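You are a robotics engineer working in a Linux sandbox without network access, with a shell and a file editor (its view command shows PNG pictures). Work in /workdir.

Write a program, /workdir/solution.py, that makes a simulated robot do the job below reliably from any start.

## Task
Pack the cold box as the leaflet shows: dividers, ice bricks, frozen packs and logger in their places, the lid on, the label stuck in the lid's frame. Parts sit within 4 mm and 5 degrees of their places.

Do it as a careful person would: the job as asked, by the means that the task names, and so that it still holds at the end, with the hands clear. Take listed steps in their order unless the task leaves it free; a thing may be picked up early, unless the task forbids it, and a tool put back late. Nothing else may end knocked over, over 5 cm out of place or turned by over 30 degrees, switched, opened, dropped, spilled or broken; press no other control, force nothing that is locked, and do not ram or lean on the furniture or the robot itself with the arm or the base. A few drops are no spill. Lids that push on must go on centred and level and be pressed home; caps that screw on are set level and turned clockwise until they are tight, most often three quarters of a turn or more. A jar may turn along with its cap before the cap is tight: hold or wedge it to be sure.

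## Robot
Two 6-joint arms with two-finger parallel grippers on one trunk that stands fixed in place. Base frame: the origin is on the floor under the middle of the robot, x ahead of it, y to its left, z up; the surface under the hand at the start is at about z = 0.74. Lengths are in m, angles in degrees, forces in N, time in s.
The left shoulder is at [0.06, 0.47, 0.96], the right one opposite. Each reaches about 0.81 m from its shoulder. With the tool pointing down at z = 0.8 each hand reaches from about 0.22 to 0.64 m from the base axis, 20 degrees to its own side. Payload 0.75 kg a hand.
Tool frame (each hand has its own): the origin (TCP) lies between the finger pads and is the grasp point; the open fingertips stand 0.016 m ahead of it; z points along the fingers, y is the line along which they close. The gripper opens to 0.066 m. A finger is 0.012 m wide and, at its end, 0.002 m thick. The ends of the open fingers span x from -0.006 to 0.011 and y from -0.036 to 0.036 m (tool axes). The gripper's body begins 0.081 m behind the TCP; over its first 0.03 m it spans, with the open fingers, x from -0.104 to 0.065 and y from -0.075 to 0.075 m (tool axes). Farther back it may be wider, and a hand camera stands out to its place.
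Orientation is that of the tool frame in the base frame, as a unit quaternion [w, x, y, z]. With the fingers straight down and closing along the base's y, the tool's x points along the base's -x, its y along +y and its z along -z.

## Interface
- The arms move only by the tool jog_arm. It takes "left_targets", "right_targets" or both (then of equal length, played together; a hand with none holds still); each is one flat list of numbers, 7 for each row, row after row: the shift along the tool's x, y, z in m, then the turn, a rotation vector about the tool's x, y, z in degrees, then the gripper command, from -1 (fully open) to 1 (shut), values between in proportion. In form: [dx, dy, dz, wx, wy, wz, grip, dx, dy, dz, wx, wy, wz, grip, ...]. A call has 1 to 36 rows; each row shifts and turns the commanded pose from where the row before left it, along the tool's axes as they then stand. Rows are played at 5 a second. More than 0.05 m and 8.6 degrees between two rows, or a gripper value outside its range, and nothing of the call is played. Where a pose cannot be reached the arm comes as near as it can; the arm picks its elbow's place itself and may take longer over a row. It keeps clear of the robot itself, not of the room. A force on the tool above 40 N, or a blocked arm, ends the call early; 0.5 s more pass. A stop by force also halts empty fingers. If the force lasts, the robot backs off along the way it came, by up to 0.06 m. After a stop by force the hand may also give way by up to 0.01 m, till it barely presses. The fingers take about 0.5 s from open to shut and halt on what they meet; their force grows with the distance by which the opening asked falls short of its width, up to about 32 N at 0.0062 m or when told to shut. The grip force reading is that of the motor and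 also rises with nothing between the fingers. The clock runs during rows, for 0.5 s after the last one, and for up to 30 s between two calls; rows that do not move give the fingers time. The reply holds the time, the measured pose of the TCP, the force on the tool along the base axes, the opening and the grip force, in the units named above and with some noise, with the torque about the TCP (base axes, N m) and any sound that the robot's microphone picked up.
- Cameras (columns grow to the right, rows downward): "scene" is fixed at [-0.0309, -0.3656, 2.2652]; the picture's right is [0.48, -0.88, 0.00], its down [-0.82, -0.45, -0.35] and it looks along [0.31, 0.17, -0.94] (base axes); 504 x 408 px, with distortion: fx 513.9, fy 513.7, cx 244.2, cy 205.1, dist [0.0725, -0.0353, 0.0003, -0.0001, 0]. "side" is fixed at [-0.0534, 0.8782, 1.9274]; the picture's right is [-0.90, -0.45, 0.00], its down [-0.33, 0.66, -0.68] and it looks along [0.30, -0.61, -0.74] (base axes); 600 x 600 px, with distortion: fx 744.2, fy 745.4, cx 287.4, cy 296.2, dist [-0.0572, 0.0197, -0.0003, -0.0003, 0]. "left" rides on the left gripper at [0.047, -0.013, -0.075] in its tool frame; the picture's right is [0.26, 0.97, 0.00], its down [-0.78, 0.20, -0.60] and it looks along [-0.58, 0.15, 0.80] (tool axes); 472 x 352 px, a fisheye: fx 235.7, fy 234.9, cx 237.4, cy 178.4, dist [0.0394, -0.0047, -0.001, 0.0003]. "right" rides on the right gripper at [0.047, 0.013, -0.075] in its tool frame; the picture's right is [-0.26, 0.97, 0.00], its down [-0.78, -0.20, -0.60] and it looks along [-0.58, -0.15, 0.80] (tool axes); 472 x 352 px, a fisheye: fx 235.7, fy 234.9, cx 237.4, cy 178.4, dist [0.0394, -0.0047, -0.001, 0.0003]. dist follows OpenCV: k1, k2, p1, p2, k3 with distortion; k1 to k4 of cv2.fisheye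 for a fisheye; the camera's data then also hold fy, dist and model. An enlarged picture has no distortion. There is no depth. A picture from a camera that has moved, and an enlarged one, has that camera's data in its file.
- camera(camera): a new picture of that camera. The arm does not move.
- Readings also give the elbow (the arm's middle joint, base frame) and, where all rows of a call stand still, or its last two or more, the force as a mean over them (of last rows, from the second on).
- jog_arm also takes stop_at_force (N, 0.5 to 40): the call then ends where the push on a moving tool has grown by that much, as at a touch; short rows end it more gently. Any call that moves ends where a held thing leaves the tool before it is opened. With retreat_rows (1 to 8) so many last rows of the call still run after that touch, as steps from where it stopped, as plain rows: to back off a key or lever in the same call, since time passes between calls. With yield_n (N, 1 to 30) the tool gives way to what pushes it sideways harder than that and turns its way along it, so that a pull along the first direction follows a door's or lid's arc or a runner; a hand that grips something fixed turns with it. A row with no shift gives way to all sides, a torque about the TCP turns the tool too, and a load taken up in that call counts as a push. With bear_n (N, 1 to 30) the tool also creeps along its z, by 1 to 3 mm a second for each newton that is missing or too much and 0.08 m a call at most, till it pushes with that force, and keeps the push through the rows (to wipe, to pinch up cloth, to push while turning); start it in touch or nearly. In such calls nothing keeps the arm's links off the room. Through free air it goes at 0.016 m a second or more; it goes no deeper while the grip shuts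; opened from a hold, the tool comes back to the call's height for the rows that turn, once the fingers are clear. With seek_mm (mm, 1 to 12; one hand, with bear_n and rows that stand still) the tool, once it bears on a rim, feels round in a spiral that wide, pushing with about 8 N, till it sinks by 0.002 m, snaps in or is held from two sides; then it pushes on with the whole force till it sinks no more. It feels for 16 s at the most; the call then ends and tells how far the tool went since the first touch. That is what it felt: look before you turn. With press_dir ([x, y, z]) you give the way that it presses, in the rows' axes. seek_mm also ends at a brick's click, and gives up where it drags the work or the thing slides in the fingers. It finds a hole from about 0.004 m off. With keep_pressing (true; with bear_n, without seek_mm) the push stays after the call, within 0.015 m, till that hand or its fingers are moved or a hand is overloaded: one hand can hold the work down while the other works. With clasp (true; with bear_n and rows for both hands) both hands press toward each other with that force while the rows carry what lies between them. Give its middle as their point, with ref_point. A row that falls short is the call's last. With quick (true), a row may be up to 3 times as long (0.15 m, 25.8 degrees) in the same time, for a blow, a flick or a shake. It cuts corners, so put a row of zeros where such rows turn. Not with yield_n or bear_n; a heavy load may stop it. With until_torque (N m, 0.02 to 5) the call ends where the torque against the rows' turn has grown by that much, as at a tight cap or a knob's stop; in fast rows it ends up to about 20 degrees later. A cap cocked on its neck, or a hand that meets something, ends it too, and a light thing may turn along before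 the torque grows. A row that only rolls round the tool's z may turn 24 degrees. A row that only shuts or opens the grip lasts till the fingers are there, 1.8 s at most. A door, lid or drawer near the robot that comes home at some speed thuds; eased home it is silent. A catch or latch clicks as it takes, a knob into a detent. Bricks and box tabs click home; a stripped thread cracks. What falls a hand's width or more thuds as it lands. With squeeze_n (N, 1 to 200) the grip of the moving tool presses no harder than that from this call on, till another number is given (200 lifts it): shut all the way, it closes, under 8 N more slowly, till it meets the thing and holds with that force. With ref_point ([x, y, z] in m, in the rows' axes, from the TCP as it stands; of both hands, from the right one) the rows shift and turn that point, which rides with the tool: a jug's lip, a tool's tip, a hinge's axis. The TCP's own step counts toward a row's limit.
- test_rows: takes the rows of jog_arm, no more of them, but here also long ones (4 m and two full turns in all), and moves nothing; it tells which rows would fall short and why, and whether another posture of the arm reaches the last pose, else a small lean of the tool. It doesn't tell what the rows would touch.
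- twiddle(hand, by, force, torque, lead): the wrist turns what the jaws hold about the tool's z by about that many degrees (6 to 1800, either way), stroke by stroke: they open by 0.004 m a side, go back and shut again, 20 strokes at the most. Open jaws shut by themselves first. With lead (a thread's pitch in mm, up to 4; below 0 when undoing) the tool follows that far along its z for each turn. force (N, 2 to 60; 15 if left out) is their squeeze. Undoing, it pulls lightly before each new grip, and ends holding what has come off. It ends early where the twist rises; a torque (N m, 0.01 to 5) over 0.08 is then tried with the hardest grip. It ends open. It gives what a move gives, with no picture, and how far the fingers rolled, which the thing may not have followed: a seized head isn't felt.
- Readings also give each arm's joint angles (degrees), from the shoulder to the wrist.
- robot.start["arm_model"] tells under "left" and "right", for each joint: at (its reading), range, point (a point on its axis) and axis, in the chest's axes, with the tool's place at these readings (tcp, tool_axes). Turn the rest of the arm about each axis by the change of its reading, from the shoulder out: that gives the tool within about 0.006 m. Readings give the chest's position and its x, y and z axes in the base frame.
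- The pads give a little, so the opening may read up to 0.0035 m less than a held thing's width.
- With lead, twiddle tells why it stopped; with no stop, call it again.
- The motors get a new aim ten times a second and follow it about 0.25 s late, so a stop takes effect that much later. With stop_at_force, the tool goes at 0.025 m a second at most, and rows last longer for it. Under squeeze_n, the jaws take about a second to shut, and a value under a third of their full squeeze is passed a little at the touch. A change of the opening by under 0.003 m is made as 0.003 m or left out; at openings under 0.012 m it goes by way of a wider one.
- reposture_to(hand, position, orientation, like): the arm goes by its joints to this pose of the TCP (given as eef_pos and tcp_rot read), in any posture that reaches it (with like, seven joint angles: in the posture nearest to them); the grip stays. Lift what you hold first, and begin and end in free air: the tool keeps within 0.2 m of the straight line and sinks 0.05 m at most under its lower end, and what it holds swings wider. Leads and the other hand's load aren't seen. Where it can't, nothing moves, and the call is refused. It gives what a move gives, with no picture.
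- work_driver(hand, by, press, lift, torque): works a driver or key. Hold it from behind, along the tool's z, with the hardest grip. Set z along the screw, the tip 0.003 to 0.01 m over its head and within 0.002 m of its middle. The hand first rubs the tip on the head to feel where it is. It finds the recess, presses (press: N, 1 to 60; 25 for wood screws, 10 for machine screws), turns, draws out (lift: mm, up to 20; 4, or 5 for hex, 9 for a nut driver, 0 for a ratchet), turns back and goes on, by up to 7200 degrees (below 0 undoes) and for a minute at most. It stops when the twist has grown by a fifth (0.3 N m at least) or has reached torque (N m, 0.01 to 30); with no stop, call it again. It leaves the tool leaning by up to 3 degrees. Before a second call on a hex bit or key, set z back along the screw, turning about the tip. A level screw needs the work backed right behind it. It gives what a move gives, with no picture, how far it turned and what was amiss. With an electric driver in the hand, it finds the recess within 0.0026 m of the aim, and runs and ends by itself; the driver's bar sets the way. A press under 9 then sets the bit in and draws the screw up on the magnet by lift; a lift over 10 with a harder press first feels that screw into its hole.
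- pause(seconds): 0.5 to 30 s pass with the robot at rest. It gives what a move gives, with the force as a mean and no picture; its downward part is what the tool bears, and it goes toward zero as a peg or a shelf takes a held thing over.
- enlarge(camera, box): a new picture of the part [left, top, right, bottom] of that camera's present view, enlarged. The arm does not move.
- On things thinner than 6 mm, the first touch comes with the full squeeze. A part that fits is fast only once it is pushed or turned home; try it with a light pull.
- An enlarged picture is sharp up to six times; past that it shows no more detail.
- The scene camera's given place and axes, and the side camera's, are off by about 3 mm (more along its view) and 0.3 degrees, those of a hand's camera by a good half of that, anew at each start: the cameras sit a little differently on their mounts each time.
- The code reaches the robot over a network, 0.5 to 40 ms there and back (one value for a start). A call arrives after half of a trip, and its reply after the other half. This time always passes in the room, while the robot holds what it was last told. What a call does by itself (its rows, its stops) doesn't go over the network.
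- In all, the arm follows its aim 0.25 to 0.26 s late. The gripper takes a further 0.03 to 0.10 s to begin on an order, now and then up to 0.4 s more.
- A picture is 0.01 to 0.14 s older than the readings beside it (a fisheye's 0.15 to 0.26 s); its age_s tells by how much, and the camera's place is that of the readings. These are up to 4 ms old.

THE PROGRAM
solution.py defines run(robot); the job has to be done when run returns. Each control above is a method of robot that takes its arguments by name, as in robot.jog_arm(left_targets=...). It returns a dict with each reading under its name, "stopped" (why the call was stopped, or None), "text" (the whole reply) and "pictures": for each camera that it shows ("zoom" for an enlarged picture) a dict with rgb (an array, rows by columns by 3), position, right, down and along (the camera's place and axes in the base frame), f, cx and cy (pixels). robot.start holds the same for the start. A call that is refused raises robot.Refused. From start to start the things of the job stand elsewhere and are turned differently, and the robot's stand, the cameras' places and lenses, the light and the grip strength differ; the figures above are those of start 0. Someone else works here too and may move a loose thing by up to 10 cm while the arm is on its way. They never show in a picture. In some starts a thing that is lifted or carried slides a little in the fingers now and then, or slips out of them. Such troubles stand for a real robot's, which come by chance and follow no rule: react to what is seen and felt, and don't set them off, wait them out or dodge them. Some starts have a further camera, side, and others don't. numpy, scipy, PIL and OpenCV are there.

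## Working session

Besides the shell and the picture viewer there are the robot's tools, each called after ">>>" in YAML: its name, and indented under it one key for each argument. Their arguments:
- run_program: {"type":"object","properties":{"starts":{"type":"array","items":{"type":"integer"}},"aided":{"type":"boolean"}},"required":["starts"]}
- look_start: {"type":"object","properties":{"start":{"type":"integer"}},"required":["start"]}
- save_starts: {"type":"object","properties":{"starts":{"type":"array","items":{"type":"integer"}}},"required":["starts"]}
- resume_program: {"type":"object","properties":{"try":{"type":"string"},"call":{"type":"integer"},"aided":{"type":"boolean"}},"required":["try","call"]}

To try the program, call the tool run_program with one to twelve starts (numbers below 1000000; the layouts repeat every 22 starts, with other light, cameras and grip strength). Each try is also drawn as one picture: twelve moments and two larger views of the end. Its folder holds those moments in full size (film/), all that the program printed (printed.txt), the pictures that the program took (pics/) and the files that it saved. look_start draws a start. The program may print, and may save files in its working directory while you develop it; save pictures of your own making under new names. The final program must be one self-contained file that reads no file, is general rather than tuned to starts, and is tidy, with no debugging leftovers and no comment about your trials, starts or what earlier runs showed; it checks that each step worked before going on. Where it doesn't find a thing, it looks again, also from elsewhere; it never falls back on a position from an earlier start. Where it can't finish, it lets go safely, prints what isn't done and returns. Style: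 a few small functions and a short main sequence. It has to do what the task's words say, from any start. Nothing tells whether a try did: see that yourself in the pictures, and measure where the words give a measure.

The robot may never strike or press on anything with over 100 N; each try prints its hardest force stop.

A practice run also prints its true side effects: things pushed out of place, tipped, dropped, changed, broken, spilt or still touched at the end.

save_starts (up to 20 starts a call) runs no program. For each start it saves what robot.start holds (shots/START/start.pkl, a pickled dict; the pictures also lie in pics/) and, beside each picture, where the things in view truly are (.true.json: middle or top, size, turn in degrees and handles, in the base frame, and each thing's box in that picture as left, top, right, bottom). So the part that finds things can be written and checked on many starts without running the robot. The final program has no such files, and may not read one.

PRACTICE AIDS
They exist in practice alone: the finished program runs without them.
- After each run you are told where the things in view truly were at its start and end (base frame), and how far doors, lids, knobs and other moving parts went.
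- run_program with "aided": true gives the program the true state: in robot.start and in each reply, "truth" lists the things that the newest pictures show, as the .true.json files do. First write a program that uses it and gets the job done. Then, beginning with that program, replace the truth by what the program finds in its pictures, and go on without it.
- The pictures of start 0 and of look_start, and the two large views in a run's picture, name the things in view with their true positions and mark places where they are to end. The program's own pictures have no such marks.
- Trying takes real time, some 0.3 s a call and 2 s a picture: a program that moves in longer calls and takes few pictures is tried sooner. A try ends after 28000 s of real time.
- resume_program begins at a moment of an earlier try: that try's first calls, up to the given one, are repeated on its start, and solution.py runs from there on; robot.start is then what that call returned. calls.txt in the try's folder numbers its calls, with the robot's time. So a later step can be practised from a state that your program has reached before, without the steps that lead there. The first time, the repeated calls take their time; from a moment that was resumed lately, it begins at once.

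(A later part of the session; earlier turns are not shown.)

```bash
cd /workdir && ls && wc -l src/*.py && cat src/h_main.py && cat src/f_logger.py
```

```text
V.pkl
W.pkl
__pycache__
ba.py
base0.py
cam.py
collect1.py
dev.py
devtail.py
doc.txt
ed.py
et.py
et2.py
exp1.py
exps
fin.py
final.py
lb.py
lg.sh
lq.sh
mk.sh
mos.py
pics
pk.py
pk2.py
pk3.py
ps.py
runs
sh.py
shots
sm.sh
solution.py
src
src_bak026
src_bak036
start0
t1.py
t10.py
t11.py
t12.py
t13.py
t14.py
t2.py
t3.py
t4.py
t5.py
t6.py
t7.py
t8.py
t9.py
und.py
v
   54 src/a_geom.py
  161 src/b_vision.py
  180 src/c_things.py
  280 src/d_arm.py
  129 src/e_scene.py
  286 src/f_job.py
   92 src/f_logger.py
  110 src/g_label.py
   63 src/h_main.py
 1355 total


# ---------------------------------------------------------------- the job

def prepare(bench):
    """Finds the things and sets up both arms."""
    for arm in bench.arms:
        arm.park()
    bench.forget(bench.ranks)
    for row in bench.waiting.values():
        bench.survey(row, bench.close_up)
    bench.find("box")
    for arm in bench.arms:
        calibrate(bench, arm)


def stand_back(bench):
    """Puts what a hand still holds back where it stood and takes both hands away."""
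    for arm in bench.arms:
        if arm.held:
            if abs(arm.tilt) > ASKEW:
                straighten(bench, arm)
            hand = arm.source @ inv(arm.hold)
            arm.move(raised(arm.pose, 1.06), raised(hand, 1.06), pose(z=0.06) @ hand)
            arm.move(hand, speed=0.015, wobble=0.002, free=False)
        arm.let_go()
    for arm in bench.arms:
        arm.park()


def works(bench, action, *details):
    """Runs a step; tells whether it went well."""
    try:
        action(bench, *details)
    except (Mishap, bench.robot.Refused, np.linalg.LinAlgError) as mishap:
        print("Trouble:", mishap)
        log("EVENT", mishap); shots(bench, (0.5, 0, 0.8), 0.45, "mishap")  # DEV
        return False
    return True


def persist(bench, name, action, *details):
    """Tries a step up to five times, looking for its thing anew each time; tells whether it got done."""
    bench.tried = []
    for _ in range(5):
        if works(bench, action, *details):
            save(bench, name + str(len(bench.waiting[name])))  # DEV
            return True
        if not any(works(bench, stand_back) for _ in range(3)):
            break
        bench.forget(bench.waiting[name])
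    return False


def job(bench):
    slots = {"divider": GROOVES, "brick": (-0.088, 0.018, 0.124), "pack": (-0.056, -0.018, 0.0505, 0.0885),
             "logger": [POCKET]}
    steps = [("box", prepare), *((name, stow, name, y) for name in slots for y in slots[name]),
             ("lid", close_box), ("label", stick_label)]
    if bench.known: steps = steps[len(bench.packed):]  # DEV
    while steps and persist(bench, *steps[0]):
        steps.pop(0)
    print("Not done: " + ", ".join(name for name, *_ in steps) if steps else "The box is packed.")


# ---------------------------------------------------------------- a logger that has fallen over

def sight_logger(bench):
    """Finds from its orange silhouette in two pictures how the logger stands or lies."""
    logger, half = bench.logger, np.array([0.023, 0.009, 0.0425])
    stood, ways = apply(logger.pose, (0, 0, -2 * half[2])), [(np.cos(a), np.sin(a)) for a in np.arange(0, 360, 10) * DEG]
    best, shapes = np.r_[stood[:2], TABLE + 0.02, 0, 0, 0], []

    def misfit(unknowns):
        points = apply(pose(*unknowns), corners(MM - half, half - MM))
        widths = [((view.project(points) @ np.transpose(ways)).max(0) - extent) * pixel for view, _, extent, pixel in shapes[-2:]]
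        return np.r_[np.ravel(widths), points[:, 2].min() - MM - TABLE] / MM

    for show, reach in (bench.close_up, 0.25), (bench.close_up, 0.1), (bench.from_above, 0):
        view = show(best[:3], reach)
        orange = np.uint8(np.nan_to_num(view.log @ (1, 0, -1)) > 0.8)
        patches = cv2.findContours(orange, cv2.RETR_EXTERNAL, cv2.CHAIN_APPROX_SIMPLE)[0]
        if not patches:
            raise Mishap("no logger is to be seen")
        extent = (max(patches, key=cv2.contourArea)[:, 0] @ np.transpose(ways)).max(0) + 0.5
        shapes.append((view, np.float32(orange), extent, norm(view.pose[:3, 3] - best[:3]) / view.data["f"]))
        starts = [np.r_[best[:3], turn] for turn in Rotation.random(12, 0).as_rotvec()]
        best = min((least_squares(misfit, start, x_scale=slack(1, 1, 1, 2, 2, 2), max_nfev=30) for start in starts), key=lambda found: found.cost).x
        note(view, None, [], "fallen"); log("  blob", np.round(best / U, 1), round(np.sqrt(np.mean(misfit(best) ** 2)), 2))  # DEV

    def likeness(T):
        """The display is near the top, and the foot is near where the logger stood."""
        display = apply(T, [[(0, half[1], -0.022)]])
        signs = [0.5 - sample(orange, view.project(display))[0, 0] for view, orange, *_ in shapes if view.pose[:3, 2] @ T[:3, 1] < -0.2]
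        return np.nansum(signs) - norm(apply(T, (0, 0, -2 * half[2])) - stood)

    logger.pose = max((pose(*best) @ pose(0, 0, 0, *flip) @ pose(z=half[2]) for flip in np.pi * np.eye(4, 3)), key=likeness)
    tru(logger, bench.box)  # DEV


def stand_up(bench, place):
    """Takes the fallen logger lightly by its top, turns it upright in the fingers against the box's wall and sets it down near that place."""
    log("EVENT stand up")  # DEV
    logger, arm = bench.logger, bench.right
    quarters = [pose(rz=turn * DEG) for turn in (0, 90, 180, 270)]
    quarter = min(quarters, key=lambda Q: abs((logger.pose @ Q)[2, 1]) - 0.1 * np.cos(heading(logger.pose @ Q) - 20 * DEG))
    depth, width, _ = abs(apply(quarter, (0.046, 0.018, 0)))

    def hand(T, pitch=0.0, back=0.0):
        return tips(*apply(T, (0, 0, -0.014)), pitch, heading(T @ quarter)) @ pose(z=0.006 - back)

    def cost(T):
        return arm.strain(T) + crowding(bench, apply(T, arm.hull(width + 0.02)), logger)

    side = -np.sign(hand(logger.pose)[:3, 0] @ logger.pose[:3, 2])
    pitch = min(np.arange(-25, 26, 5) * side * DEG, key=lambda pitch: cost(hand(logger.pose, pitch)))
    log("  plan", round(six(quarter)[5] / DEG), side, pitch / DEG, round(cost(hand(logger.pose, pitch)), 3))  # DEV
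    arm.asked = OPEN
    arm.move(raised(hand(logger.pose, pitch, 0.06), 0.97), hand(logger.pose, pitch, 0.06))
    bench.known.append(logger)
    bench.look([arm], logger, slack(1.5, 1.5, 1.5, 2, 2, 2))
    bench.forget([logger])
    arm.asked = width + 0.02
    arm.move(hand(logger.pose, pitch, 0.03), hand(logger.pose, pitch), speed=0.03, free=False)
    arm.grip(0, squeeze_n=SQUEEZE)
    if abs(arm.opening - width) > 0.004:
        raise Mishap("the fingers missed the logger")
    bent, wall = np.arccos(-arm.pose[:3, 2] @ logger.pose[:3, 2]), bench.box.pose @ pose(0.098 * side, -0.12, -0.015)
    swing = [hand(wall @ pose(ry=share * 50 * DEG) @ pose(side * depth / 2, z=0.085) @ inv(quarter), share * (bent - 50 * DEG))
             for share in np.linspace(side, 0, 6)]
    clear = pose(0.015 * side) @ swing[0]
    arm.move(raised(arm.pose, 1.02), raised(clear, 1.02), clear)
    for T in swing:
        arm.move(T, speed=0.02, free=False)
        tell(bench, "swing")  # DEV
    spots = product(place[0] + np.array([0, 0.02, -0.02]), place[1] + np.array([0, -0.02]))
    down = min((hand(pose(x, y, TABLE + 0.083, rz=-10 * DEG)) for x, y in spots), key=cost)
    arm.move(pose(0.005 * side, z=0.05) @ swing[-1], raised(down, 1.02), pose(z=0.03) @ down)
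    tell(bench, "over")  # DEV
    arm.move(down, speed=0.02, free=False)
    tell(bench, "down")  # DEV
    arm.grip(width + 0.012)
    arm.let_go()


SQUEEZE = 4


def stow_logger(bench):
    """Puts the logger into its pocket; one that has fallen over is first stood up again."""
    if bench.tried:
        sight_logger(bench)
        if abs(bench.logger.pose[2, 2]) < 0.98:
            stand_up(bench, bench.tried[0][:2, 3])
    stow(bench, "logger", POCKET)
```

```bash
cd /workdir && cat src/f_job.py
```

```text
# ---------------------------------------------------------------- packing

# For each part: its height, its thickness where it is gripped, its weight, how far below its top the
# fingertips take it, how far off its middle they may do so, its sideways play in its place, how far to
# the side its lowest edge lies, the levels below the rim where that may catch and where it comes to rest,
# the least share of its edges that a hand's camera finds, and how much too high it may look when it is down.
Part = namedtuple("Part", "height thickness weight bite shift play seam lips floor share proud")
PARTS = {
    "divider": Part(0.110, 0.004, 0.2, 0.018, 0.058, 0.0003, 0, [0], FLOOR - RIM, 0.4, 0.004),
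    "brick": Part(0.122, 0.022, 3.7, 0.021, 0.050, 0.0035, 0, [0, -0.032], FLOOR - RIM, 0.6, 0.008),
    "pack": Part(0.128, 0.026, 2.0, 0.026, 0.012, 0.003, 0.007, [0, -0.032], FLOOR - RIM, 0.06, 0.012),
    "logger": Part(0.085, 0.018, 0.5, 0.015, 0.012, 0.002, 0, [-0.060], -0.1025, 0.6, 0.005),
    "lid": Part(0.030, 0.022, 0.5, -0.005, 0.028, 0.0003, 0, [0], -0.010, 0.65, 0.003),
}
ASKEW = 7 * DEG


def watch(bench, arm):
    """Sets the idle hand beside the box, from where it sees a held part face on."""
    post = bench.box.pose @ tool(0, 0.27 * arm.sign, 0.17, 50 * DEG, -90 * arm.sign * DEG)
    arm.bend_wrist(1)
    if norm(gap(arm.pose, post)) > 0.1:
        arm.move(raised(arm.pose, 1.04))
        arm.asked = OPEN
        arm.move(post)
        bench.look([arm])


def calibrate(bench, arm):
    """Learns from the box how the arm and its camera truly stand."""
    arm.move(bench.box.pose @ tool(-0.06, 0.06 * arm.sign, 0.07, 10 * DEG))
    arm.find_mount()
    bench.look([arm])
    watch(bench, arm)


def lowered(bench, slot, part, level, lean=0.0):
    """The pose of a part that has its foot at that level in the slot and leans sideways."""
    pivot = max(level, (level + part.lips[-1]) / 2)
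    return bench.box.pose @ slot @ pose(z=pivot, rx=lean) @ pose(z=level - pivot + part.height)


def lowest_level(bench, arm, thing, slot, grip):
    """How deep the hand can take the thing before it would touch the box or what is in it."""
    part = PARTS[thing.name]
    hull, level = apply(grip, arm.hull(part.thickness + 0.005)), part.floor
    while level < 0 and min(bench.room(apply(lowered(bench, slot, part, level), hull), thing).values()) < 0.002:
        level += 0.003
    return level


def way_in(thing, grip):
    """The hand's poses on its way to a grip: where it looks, where its fingers come round the thing, and the grip."""
    way = grip[:3, 2] if KINDS[thing.name].count > 1 else np.array([0, 0, -0.85])
    return [thing.pose @ pose(z=up) @ pose(*-back * way) @ grip for back, up in ((0.05, 0.02), (0.035, 0), (0, 0))]


def crowding(bench, points, thing):
    """How badly the points of a hand at that thing crowd the things round it."""
    gaps = [distance - 0.005 * other.clear for other, distance in bench.room(points, thing).items()]
    LAST["room"] = min(gaps, default=1)  # DEV
    return np.interp(gaps, (-0.03, 0, 0.003, 0.012), (0.8, 0.2, 0.03, 0)).sum()


def picking_cost(bench, arm, thing, grip):
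    """How badly a grip suits the arm and the room where the thing stands; one that has failed costs more."""
    way, hull = way_in(thing, grip), arm.hull(PARTS[thing.name].thickness + 0.022)
    return (crowding(bench, np.concatenate([apply(hand, hull) for hand in way]), thing)
            + max(arm.strain(pose(z=lift) @ way[-1]) for lift in (0, 0.07))
            + 0.05 * sum(norm(apply(way[-1] - hand, WRIST)) < 0.025 for hand in bench.tried))


def choose_grip(bench, name, slot):
    """The arm, the waiting part and the grip on it that best suit the reach and the room at both ends of the way, and their cost."""
    part, things, options = PARTS[name], [thing for thing in bench.waiting[name] if thing in bench.known], []
    arms = [arm for arm in bench.arms if arm.sign != -KINDS[name].side]
    for arm, pitch, shift in product(arms, np.arange(-15, 66, 5) * DEG, np.arange(-7, 4) * part.shift / 7):
        grip = tips(shift, HANDLE * arm.sign * (name == "lid"), -part.bite, pitch)
        last = lowest_level(bench, arm, things[0], slot, grip)
        leans = {level: -arm.sign * part.play / (0.02 + max(part.lips[-1] - level, 0)) for level in np.linspace(0, last, 4)}
        cost = last + abs(shift) * (0.3 + 0.2 * part.weight) + 0.02 * abs(pitch - 25 * DEG)
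        cost += max(arm.strain(lowered(bench, slot, part, *pair) @ grip) for pair in leans.items())
        for thing in things:
            if not options or cost < min(options)[0]:
                options.append((cost + picking_cost(bench, arm, thing, grip), len(options), arm, thing, grip))
                LAST[len(options) - 1] = np.array([pitch / DEG, shift, last, cost - last, options[-1][0] - cost, LAST["room"]])  # DEV
    log("  plan", round(min(options)[0], 3), min(options)[2].side, bench.ranks[min(options)[3]], LAST[min(options)[1]])  # DEV
    cost, _, arm, thing, grip = min(options)
    return arm, thing, grip, cost


def pick(bench, arm, thing, grip):
    """Takes the thing up, provided that it is where it is thought to be."""
    part, arm.asked = PARTS[thing.name], OPEN
    spread = slack(2, 2, 1, 0.7, 0.3, 5 if thing.name == "logger" else 1)
    before = way_in(thing, grip)[0]
    bench.tried.append(thing.pose @ grip)
    arm.move(raised(arm.pose, 1.0), raised(before, 1.0), before)
    if bench.look([arm], thing, spread)[0] < part.share:
        raise Mishap("the " + thing.name + " is not where it was")
    _, near, hand = way_in(thing, grip)
    arm.asked = part.thickness + 0.022
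    arm.move(near, speed=0.06)
    arm.move(hand, speed=0.05, free=False)
    if arm.pose[2, 3] > hand[2, 3] + 0.009:
        raise Mishap("the fingers do not get round the " + thing.name)
    arm.grip(0)
    if abs(arm.opening - part.thickness) > 0.002 + 0.2 * part.thickness:
        raise Mishap("the fingers missed the " + thing.name)
    arm.take(thing, inv(grip) @ pose(*six(grip @ inv(arm.pose) @ thing.pose) * [1, 0, 1, 0, 1, 0]), part.weight, part.thickness)
    log("  in hand", six(grip @ arm.hold) / U)  # DEV
    arm.move(pose(z=0.07) @ arm.pose, speed=0.08, free=False)


def lower(bench, arm, slot, level, **options):
    """Takes the held part's foot to that level, leaning it if the arm's reach needs that; gives how far it stays short."""
    part = PARTS[arm.held.name]
    for lean in np.arange(0, 12, 0.25) * DEG:
        goal = lowered(bench, slot, part, level, -arm.sign * lean) @ inv(arm.hold)
        if arm.spare(arm.reading_for(goal)) > 0.002:
            break
    arm.move(raised(arm.pose, goal[2, 3]), goal, **options)
    arm.place(); log("   lower", round(level, 3), "lean", round(lean / DEG, 1), "foot", np.round(six(inv(bench.box.pose @ slot) @ arm.held.pose @ pose(z=-part.height)) / U, 1))  # DEV
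    return arm.pose[2, 3] - goal[2, 3]


def seek_load(bench, arm, least):
    """Seeks the held part in all the ways in which it may have slid or turned."""
    view, was, finds = bench.other(arm).picture(), arm.hold, [(30, 0, arm.hold)]
    spread, blockers = slack(4, 0.5, 10, 1.5, 5, 0.7), bench.known + arm.fingers
    for turn in np.outer(np.arange(-40, 41, 8), slack(0, 0, 0, 0, 1, 0)):
        share, hits = fit(view, [arm.held], lambda step: arm.slide(was, step + turn), spread, blockers)[2][0]
        log("   seek", round(turn[4] / DEG), round(share, 2), hits, np.round(six(inv(was) @ arm.hold) / U, 1))  # DEV
        finds.append((hits * (share > least), len(finds), arm.hold))
    arm.hold = max(finds)[2]


def look_at_load(bench, arm, scale=1.0):
    """Finds with both hands' cameras how the held part sits in the fingers; gives how far it has turned in them."""
    thing, was, tilt, arms = arm.held, arm.hold, arm.tilt, [bench.other(arm), arm]
    spread = slack(5 * scale, 0.7, 5 * scale, 2 if thing is bench.lid else 0.5, 5 * scale, 0.7)
    least = 0.48 if thing.clear else 0.7
    if bench.look(arms, thing, spread)[0] < least:
        log("EVENT wider look")  # DEV
        arm.hold = was
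        seek_load(bench, arm, 0.87 * least)
        bench.look(arms, thing, spread / 2)
    return abs(arm.tilt - tilt)


def straighten(bench, arm):
    """Sets the lower corner of a part that has turned in the fingers on the box's side wall and rolls the part upright."""
    log("EVENT straighten", round(arm.tilt / DEG, 1))  # DEV
    part, tilt = PARTS[arm.held.name], arm.tilt
    x = np.sign(tilt) * arm.held.edges[:, 0].max()
    rim, corner = bench.box.pose @ pose(x, 0.149 * arm.sign - part.seam, -0.005), arm.hold @ pose(x, z=-part.height)
    rolled = [rim @ pose(ry=angle) @ inv(corner) for angle in np.linspace(tilt, 0, 4)]
    way = [pose(*apply(hand - rolled[0], TIPS)) @ rolled[0] for hand in rolled]
    over = pose(z=0.03) @ way[0]
    arm.move(raised(arm.pose, over[2, 3]), over, speed=0.06)
    arm.move(*way, speed=0.015, free=False)
    arm.slide(arm.hold, (0, 0, 0, 0, -tilt, 0))


def hover(bench, arm, slot):
    """Holds the part over its slot and sees to it that it sits straight in the fingers."""
    for _ in range(3):
        if abs(arm.tilt) > ASKEW:
            straighten(bench, arm)
        lower(bench, arm, slot, 0.03)
        lower(bench, arm, slot, 0.02, speed=0.04)
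        look_at_load(bench, arm)
        if abs(arm.tilt) < ASKEW:
            break


def insert(bench, arm, slot):
    """Works the held part into its slot as deep as the hand can follow; tells whether it went in."""
    part = PARTS[arm.held.name]
    hover(bench, arm, slot)
    level, last = 0.02, lowest_level(bench, arm, arm.held, slot, inv(arm.hold))
    for lip in part.lips:
        lower(bench, arm, slot @ pose(y=-part.seam * (lip < 0)), lip + 0.004, speed=0.04, free=level > 0)
        level = max(lip - 0.018, part.floor)
        if lower(bench, arm, slot, level, speed=0.004, wobble=0.0035, free=False) > 0.006:
            return False
        if level < last + 0.004:
            return True
        if look_at_load(bench, arm, 0.5) > 4 * DEG:
            return False
    levels = np.linspace(level, last, 2 + int((level - last) / 0.03))[1:]
    return all(lower(bench, arm, slot, level, speed=0.015, wobble=0.002, free=False) < 0.012 for level in levels)


def put_in(bench, arm, slot):
    """Inserts the held part, aiming a little differently each time that it catches, and lets it go."""
    name = arm.held.name
    across = arm.sign * (MM + PARTS[name].play / 3)
    aims = [slot @ pose(x * MM, y * across) for x, y in ((-0.5, 0.3), (-2.5, 2), (0, -1.5), (-3, 0), (1.5, 2), (0, -3))]
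    try:
        if not any(insert(bench, arm, aim) or log("RETRY") for aim in aims):
            raise Mishap("the " + name + " does not go in")
    except Mishap:
        slipped_in = not arm.held and norm(gap(arm.pose @ arm.hold, bench.box.pose @ slot)[:2]) < 0.02
        if not slipped_in:
            raise
    arm.let_go()


def dab(bench, x, y, height):
    """Presses the nearer hand's fingertips on a point of the box or in it; gives how far they stay above it."""
    arm = bench.left if y >= 0 else bench.right
    pitch = np.interp(abs(y), (0, 0.125), (25 * DEG, 0))
    over, onto = (bench.box.pose @ tips(x, y, height + z, pitch, -90 * arm.sign * DEG) for z in (0.018, -0.012))
    arm.asked = 0
    arm.move(raised(arm.pose, over[2, 3]), raised(over, arm.pose[2, 3] - 0.05), over, speed=0.08)
    arm.move(onto, speed=0.02, free=False)
    return arm.pose[2, 3] - onto[2, 3] - 0.012


def is_seated(bench, thing, slot):
    """Tells whether the thing is seen to be down in its slot."""
    part = PARTS[thing.name]
    home = thing.pose = lowered(bench, slot, part, part.floor)
    shares = bench.look(sorted(bench.arms, key=lambda arm: -arm.pose[2, 3]), thing, slack(2, 1.5, 8, 1, 1, 1))
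    log("  SEAT", thing.name, np.round(shares, 2), np.round(six(inv(home) @ thing.pose) / U, 1))  # DEV
    return max(shares) > max(part.share, 0.3) and thing.pose[2, 3] < home[2, 3] + part.proud


def press_home(bench, thing, slot):
    """Presses on the thing's top; tells whether it is then felt or seen to be down."""
    log("PRESS", thing.name)  # DEV
    part = PARTS[thing.name]
    for arm in bench.arms:
        watch(bench, arm)
    proud = dab(bench, 0, slot[1, 3], part.floor + part.height)
    log("  proud", proud)  # DEV
    for arm in bench.arms:
        watch(bench, arm)
    return is_seated(bench, thing, slot) or abs(proud) < 0.006


def stow(bench, name, y):
    """Puts one part of that kind into the slot that lies y from the box's middle."""
    step(name, round(y, 3))  # DEV
    part, slot = PARTS[name], pose(y=y)
    bench.find(name)
    arm, thing, grip, _ = choose_grip(bench, name, slot)
    watch(bench, bench.other(arm))
    pick(bench, arm, thing, grip)
    put_in(bench, arm, slot)
    log("  in hand", six(grip @ arm.hold) / U)  # DEV
    if not (thing is not bench.lid and is_seated(bench, thing, slot) or press_home(bench, thing, slot)):
        raise Mishap("the " + name + " is not down in its place")
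    bench.waiting[name].remove(thing)
    bench.packed[thing], thing.weight = slot @ pose(z=part.floor + part.height), float(part.play < MM)


def drag_lid(bench, goal):
    """Draws the lid's farther end toward the goal, with the fingertips on its top."""
    log("EVENT drag")  # DEV
    lid, x = bench.lid, bench.lid.pose[0, 3]
    spots = {arm: (np.clip(0.665 - x, -0.085, 0), 0.125 * arm.sign, -0.008) for arm in bench.arms}
    arm = max(bench.arms, key=lambda arm: norm(apply(lid.pose - goal, spots[arm])) - 0.003 * arm.sign)
    start, end = (tips(*apply(T, spots[arm]), 35 * DEG, -35 * DEG * arm.sign) for T in (lid.pose, goal))
    end[0, 3], arm.asked = max(end[0, 3], goal[0, 3] - 0.03), 0
    arm.move(raised(arm.pose, 1.0), raised(start, 1.0), pose(z=0.05) @ start)
    if bench.look([arm], lid, slack(2, 2, 1, 0.7, 0.3, 1))[0] > PARTS["lid"].share:
        arm.move(start, end, speed=0.025, free=False)
    arm.move(pose(z=0.04) @ arm.pose, speed=0.06)
    bench.forget([lid])


def close_box(bench):
    """Puts the lid on; one that lies badly for the hands is first drawn nearer."""
    step("lid fetch")  # DEV
    for _ in range(6):
        bench.find("lid")
        _, y, z = bench.lid.pose[:3, 3]
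        goal = pose(bench.box.pose[0, 3] + 0.232, y if y > 0.02 else min(y, -0.03), z)
        if norm(gap(bench.lid.pose, goal) * [1, 1, 0, 0, 0, 0.1]) < 0.012 or choose_grip(bench, "lid", pose())[-1] < 0.06:
            break
        drag_lid(bench, goal)
    stow(bench, "lid", 0)
```

```bash
cd /workdir && cat src/d_arm.py
```

```text
# ---------------------------------------------------------------- the arms

OPEN, STRETCH, WRIST, TIPS = 0.066, 0.603, (0, 0, -0.2), np.array([0.0036, 0, 0.016])
STIFFNESS = np.array([45, 250, 220, 75, 37, 10])


class Mishap(Exception):
    """A step did not go as it should."""


def tool(x, y, z, pitch, yaw=0.0):
    """The tool's pose with its fingers down, leant forward by pitch and turned by yaw."""
    return pose(x, y, z, rz=yaw) @ pose(ry=np.pi - pitch)


def tips(x, y, z, pitch, yaw=0.0, roll=0.0):
    """The like for the fingertips' place."""
    return tool(x, y, z, pitch, yaw) @ pose(rz=roll) @ pose(*-TIPS)


class Arm:
    """One arm. It learns from its camera how far the true pose lies from the reading, and leads each
    joint by its friction."""

    def __init__(self, robot, side):
        self.robot, self.side, self.sign = robot, side, 1 if side == "left" else -1
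        self.shoulder = np.add(robot.start["chest position"], robot.start["arm_model"][side]["point"][1])
        self.held = None
        self.read(robot.start)
        self.aim, self.asked = self.felt, OPEN
        self.mount = inv(self.felt) @ View(robot.start["pictures"][side]).pose
        self.fingers = [make_finger(1), make_finger(-1)]
        self.error = np.zeros(22)
        self.doubt = np.diag(np.r_[[2 * DEG] * 6, [1.5 * DEG] * 4, [5 * MM] * 3, [0.4 * DEG] * 3, [3 * MM] * 3, [1 * DEG] * 3] ** 2)
        self.local = np.zeros(6)
        self.hold = self.first_hold = self.source = None
        self.load = self.width = 0.0

    def read(self, reply):
        self.reply = reply
        w, *xyz = reply[self.side + "_tcp_rot"]
        self.felt = pose(*reply[self.side + "_eef_pos"], *Rotation.from_quat([*xyz, w]).as_rotvec())
        self.opening, self.force = reply[self.side + "_opening"], np.array(reply[self.side + "_contact_force"])
        self.flip = 1 if reply[self.side + "_joint angles"][5] > 0 else -1

    def stretch(self, T):
        return norm(apply(T, WRIST) - self.shoulder)

    def spare(self, T):
        """How much farther out the wrist can go before the arm is nearly straight or the upper arm at its lowest."""
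        x, y, z = apply(T, WRIST) - self.shoulder
        farthest = np.sqrt(STRETCH ** 2 - z ** 2) if z > 0.06 else 0.3 + np.sqrt(0.3 ** 2 - (z - 0.06) ** 2)
        return farthest - np.hypot(x, y)

    def within_reach(self, T):
        """The pose, changed so that the arm is not stretched out, its elbow does not lean back into the
        room and its wrist is not straight."""
        for _ in range(60):
            out = T.copy()
            x, y, z = apply(out, WRIST) - self.shoulder
            nearest = np.sqrt(max(0.3 ** 2 - (z - 0.3) ** 2, 0)) - 0.06
            if np.hypot(x, y) < nearest:
                out[0, 3] += np.sqrt(nearest ** 2 - y ** 2) - x
            out[:2, 3] += np.array([x, y]) / np.hypot(x, y) * min(self.spare(T), 0)
            hinge, forearm = self.jacobian(out)[3:, 2:4].T
            if self.flip * np.cross(hinge, forearm) @ out[:3, 2] + 1.5 * abs(hinge @ out[:3, 2]) > 0.3:
                break
            T = nudged(T, np.r_[0, 0, 0, self.flip * DEG * hinge])
        return out

    def strain(self, goal):
        """How badly a true pose suits the arm."""
        T = self.reading_for(goal)
        roll = np.arccos(self.jacobian(T)[3:, 4] @ T[:3, 1])
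        return (np.interp(self.spare(T), (-0.1, 0.006, 0.029), (1, 0.02, 0)) + 1.4 * max(0.24 - self.stretch(T), 0)
                + 2 * norm(gap(T, self.within_reach(T))) + 2 * max(roll - 167 * DEG, 0))

    def hull(self, opening):
        """Points on the outside of the hand and its cameras, in the tool's frame."""
        half, side = opening / 2 / MM, -13 * self.sign
        runs = [[(x, side + y, z) for x, z in ((38, -82), (56, -68), (68, -86), (50, -99))] for y in (-12, 0, 12)]
        for s in (-1, 1):
            runs += [[(x, s * (half + y), z) for x, y, z in run] for run in (
                [(27, 30, -75), (27, 32, -50), (17, 21, -28), (8.5, 2, 16), (31, 4, -45)],
                [(-15, 30, -75), (-22, 32, -50), (-1, 2, 16)])]
            runs += [[(25, 0, -83), (20, s * 75, -81), (-15, s * 75, -81), (-15, s * 75, -100), (-105, s * 22, -100)],
                     [(20, s * 75, -100), (27, s * 25, -120), (27, s * 25, -175), (50, s * 30, -205)]]
        ends = [(a, b) for run in runs for a, b in zip(np.multiply(run, MM), np.multiply(run[1:], MM))]
        return np.concatenate([np.linspace(a, b, 2 + int(norm(b - a) / 0.005)) for a, b in ends])

    def jacobian(self, T):
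        """How each joint moves the tool at this pose."""
        wrist, span = apply(T, WRIST), self.stretch(T)
        out = (wrist - self.shoulder) / span
        hinge = np.cross((0, 0, 1), out) / norm(out[:2])
        along = (0.306 ** 2 - 0.3 ** 2 + span ** 2) / (2 * span)
        elbow = self.shoulder + along * out + np.sqrt(max(0.306 ** 2 - along ** 2, 1e-4)) * np.cross(out, hinge)
        forearm = (wrist - elbow) / norm(wrist - elbow)
        bend = self.flip * np.cross(forearm, T[:3, 2])
        axes = np.array([(0, 0, 1), hinge, hinge, forearm, bend / (norm(bend) + 1e-9), T[:3, 2]])
        origins = np.array([self.shoulder, self.shoulder, elbow, wrist, wrist, wrist])
        return np.c_[np.cross(axes, T[:3, 3] - origins), axes].T

    def error_terms(self, T):
        """How the tool is moved by joint offsets, sag, a misplaced base and a misplaced hand."""
        joints = self.jacobian(T)
        base = np.eye(6)
        base[:3, 3:] = np.cross(np.eye(3), T[:3, 3] - (0.4, 0, 0.9)).T
        return np.c_[joints, (joints * joints[2] / 0.3)[:, 1:5], base, np.kron(np.eye(2), T[:3, :3])]

    def offset(self, T):
        return self.error_terms(T) @ self.error + self.local

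    @property
    def pose(self):
        return nudged(self.felt, self.offset(self.felt))

    def reading_for(self, goal):
        guess = goal
        for _ in range(3):
            guess = nudged(goal, -self.offset(guess))
        return guess

    def joint_gap(self, T, goal):
        joints, scale = self.jacobian(T), np.array([1, 1, 1, 0.04, 0.04, 0.04])
        return np.linalg.solve(joints.T * scale @ joints + 1e-5 * np.eye(6), joints.T * scale @ gap(T, goal))

    def dead_band(self, T):
        """How far each joint's aim has to lead before the joint follows."""
        lever = norm((apply(T, WRIST) - self.shoulder)[:2])
        return np.array([0.2, 1.45 * lever, 0.46, 0.15, 0.15, 0.25]) * DEG

    def play(self, aims, **options):
        """Sends the aims as rows; tells whether all were played."""
        rows = []
        for aim in aims:
            way = gap(self.aim, aim)
            parts = 1 + int(max(norm(way[:3]) / 0.048, norm(way[3:]) / (8.3 * DEG)))
            for _ in range(parts):
                before, self.aim = self.aim, nudged(self.aim, way / parts)
                step = six(inv(before) @ self.aim)
                rows.append([*step[:3], *step[3:] / DEG, 1 - 2 * self.asked / OPEN])
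        for first in range(0, len(rows), 36):
            self.read(self.robot.jog_arm(**{self.side + "_targets": np.ravel(rows[first:first + 36]).tolist()}, **options))
            for l in self.reply["text"].split("\n"):  # DEV
                if not l.startswith(("left_", "right_", "chest", "t:", "stops so")) and "joints allow" not in l: log("EVENT", l)  # DEV
            if self.reply["stopped"] or "out of reach" in self.reply["text"]:
                log("STOP", self.side, self.reply["stopped"], gap(self.felt, self.aim) / U, self.reply[self.side + "_joint angles"])  # DEV
                self.aim = self.felt
                return False
        return True

    def path(self, goals, speed, ease):
        """The readings on straight lines through the goals."""
        path = [self.felt]
        for goal in goals:
            start = path[-1]
            step = gap(start, self.reading_for(goal))
            count = int(np.ceil(1.3 * max(norm(step[:3]) / (0.2 * speed), norm(step[3:]) / (5 * DEG))))
            for share in np.linspace(0, 1, count + 1)[1:]:
                path.append(self.within_reach(nudged(start, step * (share - ease * np.sin(2 * np.pi * share)))))
        return path

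    def aims(self, path, wobble):
        """The aims that make the soft joints follow the path and circle round it by the wobble."""
        aims = []
        for before, T in zip(path, path[1:]):
            way, joints = self.joint_gap(before, T), self.jacobian(T)
            lead = self.dead_band(T) * np.tanh(8 * way / (norm(way) + 1e-9))
            if wobble:
                left = len(path) - 2 - len(aims)
                swing = np.array([1.8, 3.3]) * wobble * min(1, left / 6) + self.dead_band(T)[[0, 4]]
                lead[[0, 4]] = 1.25 * swing * np.sin(left * np.pi / 3 + np.array([0, np.pi / 2]))
            aims.append(nudged(T, joints @ (lead + self.load * joints[2] / STIFFNESS)))
        return aims + aims[-1:]

    def move(self, *goals, speed=0.15, wobble=0.0, free=True):
        """Goes through the true poses given; free is false where the hand may touch something."""
        for pace in speed, speed / 2, speed / 3:
            path = self.path(goals, pace, 0 if wobble else 0.05)
            played = self.play(self.aims(path, wobble))
            if played or self.reply["stopped"]:
                break
        if self.held and self.opening < self.width / 3:
            name, self.held, self.load = self.held.name, None, 0.0
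            raise Mishap("the " + name + " slipped out")
        if not played:
            raise Mishap("the " + self.side + " arm was stopped")
        if free:
            miss = gap(path[-1], self.felt)
            self.aim = nudged(self.aim, miss * min(0.2 + norm(miss[:3]) / 0.02, 1))
        log(" mv", self.side[0], self.reply["t"], np.round(self.pose[:3, 3], 3), "miss", np.round(gap(goals[-1], self.pose) / U, 1), "F", self.force, self.opening)  # DEV

    def bend_wrist(self, flip):
        """Bends the wrist down (1) or up (-1) from the forearm; only a move by the joints gets from one to the other."""
        if flip != self.flip:
            start, end = [tips(0.5, 0.4 * self.sign, 1.04, pitch * DEG, roll=-90 * DEG) for pitch in (90, 35)][::flip]
            self.move(raised(self.pose, 1.0), start)
            like = np.multiply(self.reply[self.side + "_joint angles"], [1, 1, 1, 1, 1, -1, 1]).tolist()
            aim = self.reading_for(end)
            turn = np.roll(Rotation.from_matrix(aim[:3, :3]).as_quat(), 1).tolist()
            self.read(self.robot.reposture_to(hand=self.side, position=aim[:3, 3].tolist(), orientation=turn, like=like))
            log(" repost", gap(aim, self.felt) / U, like, self.reply[self.side + "_joint angles"], self.reply["stopped"])  # DEV
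            self.aim = self.felt if self.reply["stopped"] else aim
            if flip != self.flip:
                raise Mishap("the " + self.side + " wrist did not bend over")

    def park(self):
        """Takes the arm out of the fixed cameras' way."""
        aside = tool(0.15, 0.17 * self.sign, 1.03, 40 * DEG)
        self.bend_wrist(1)
        if norm(gap(self.pose, aside)) > 0.15:
            self.move(raised(self.pose, 1.0), aside)

    def grip(self, opening, squeeze_n=200):
        self.asked = opening
        self.play([self.aim] * 4, squeeze_n=squeeze_n)
        log(" grip", self.side[0], self.opening, self.reply[self.side + "_grasp_force"])  # DEV

    def take(self, thing, hold, load=0.0, width=0.0):
        """Notes what the fingers have closed on, how it sits in them and where it stood."""
        self.held, self.load, self.source, self.width = thing, load, thing.pose, width
        self.hold = self.first_hold = hold

    @property
    def tilt(self):
        """How far the held thing has turned between the pads since it was taken."""
        return six(inv(self.first_hold) @ self.hold)[4]

    def slide(self, hold, step):
        """Notes that the held thing has gone from that hold by a step along its axes, turning about the fingertips."""
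        pads = pose(*apply(inv(hold), TIPS))
        self.hold = hold @ pads @ pose(*step) @ inv(pads)
        self.place()

    def let_go(self):
        """Opens the fingers a little and draws them off upward."""
        self.grip(min(self.opening + 0.007, OPEN))
        self.held, self.load = None, 0.0
        self.move(raised(pose(z=0.02) @ self.pose, 0.97))

    def picture(self):
        view = View(seen(self.robot.camera(camera=self.side))["pictures"][self.side])
        view.pose = self.place()
        return view

    def place(self):
        """Puts what rides on the hand where the hand is; gives the camera's pose."""
        hand = self.pose
        for finger, side in zip(self.fingers, (1, -1)):
            finger.pose = hand @ pose(y=side * self.opening / 2)
        if self.held:
            self.held.pose = hand @ self.hold
        return hand @ self.mount

    def find_mount(self):
        """Finds from the fingertips how the camera sits on the hand."""
        given, view = self.mount, self.picture()

        def place(step):
            self.mount = nudged(given, step)
            view.pose = self.place()

        return fit(view, self.fingers, place, [2.5 * MM] * 3 + [0.15 * DEG] * 3)

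    def prior(self):
        """The covariance of the hand's true pose before a look."""
        terms = self.error_terms(self.felt)
        return terms @ self.doubt @ terms.T + np.diag(np.repeat([1.2 * MM, 0.3 * DEG], 3) ** 2)

    def learn(self, covariance):
        """Takes what a look has found into the arm's error model."""
        terms, prior = self.error_terms(self.felt), self.prior()
        gain = self.doubt @ terms.T @ inv(prior)
        log("  loc", self.side[0], np.round(self.local / U, 1), "sd", np.round(np.sqrt(np.diag(covariance)) / U, 1), "off", np.round(self.offset(self.felt) / U, 1))  # DEV
        self.error = self.error + gain @ self.local
        self.doubt = self.doubt - gain @ (prior - covariance) @ gain.T
        self.local = self.local - terms @ gain @ self.local
```

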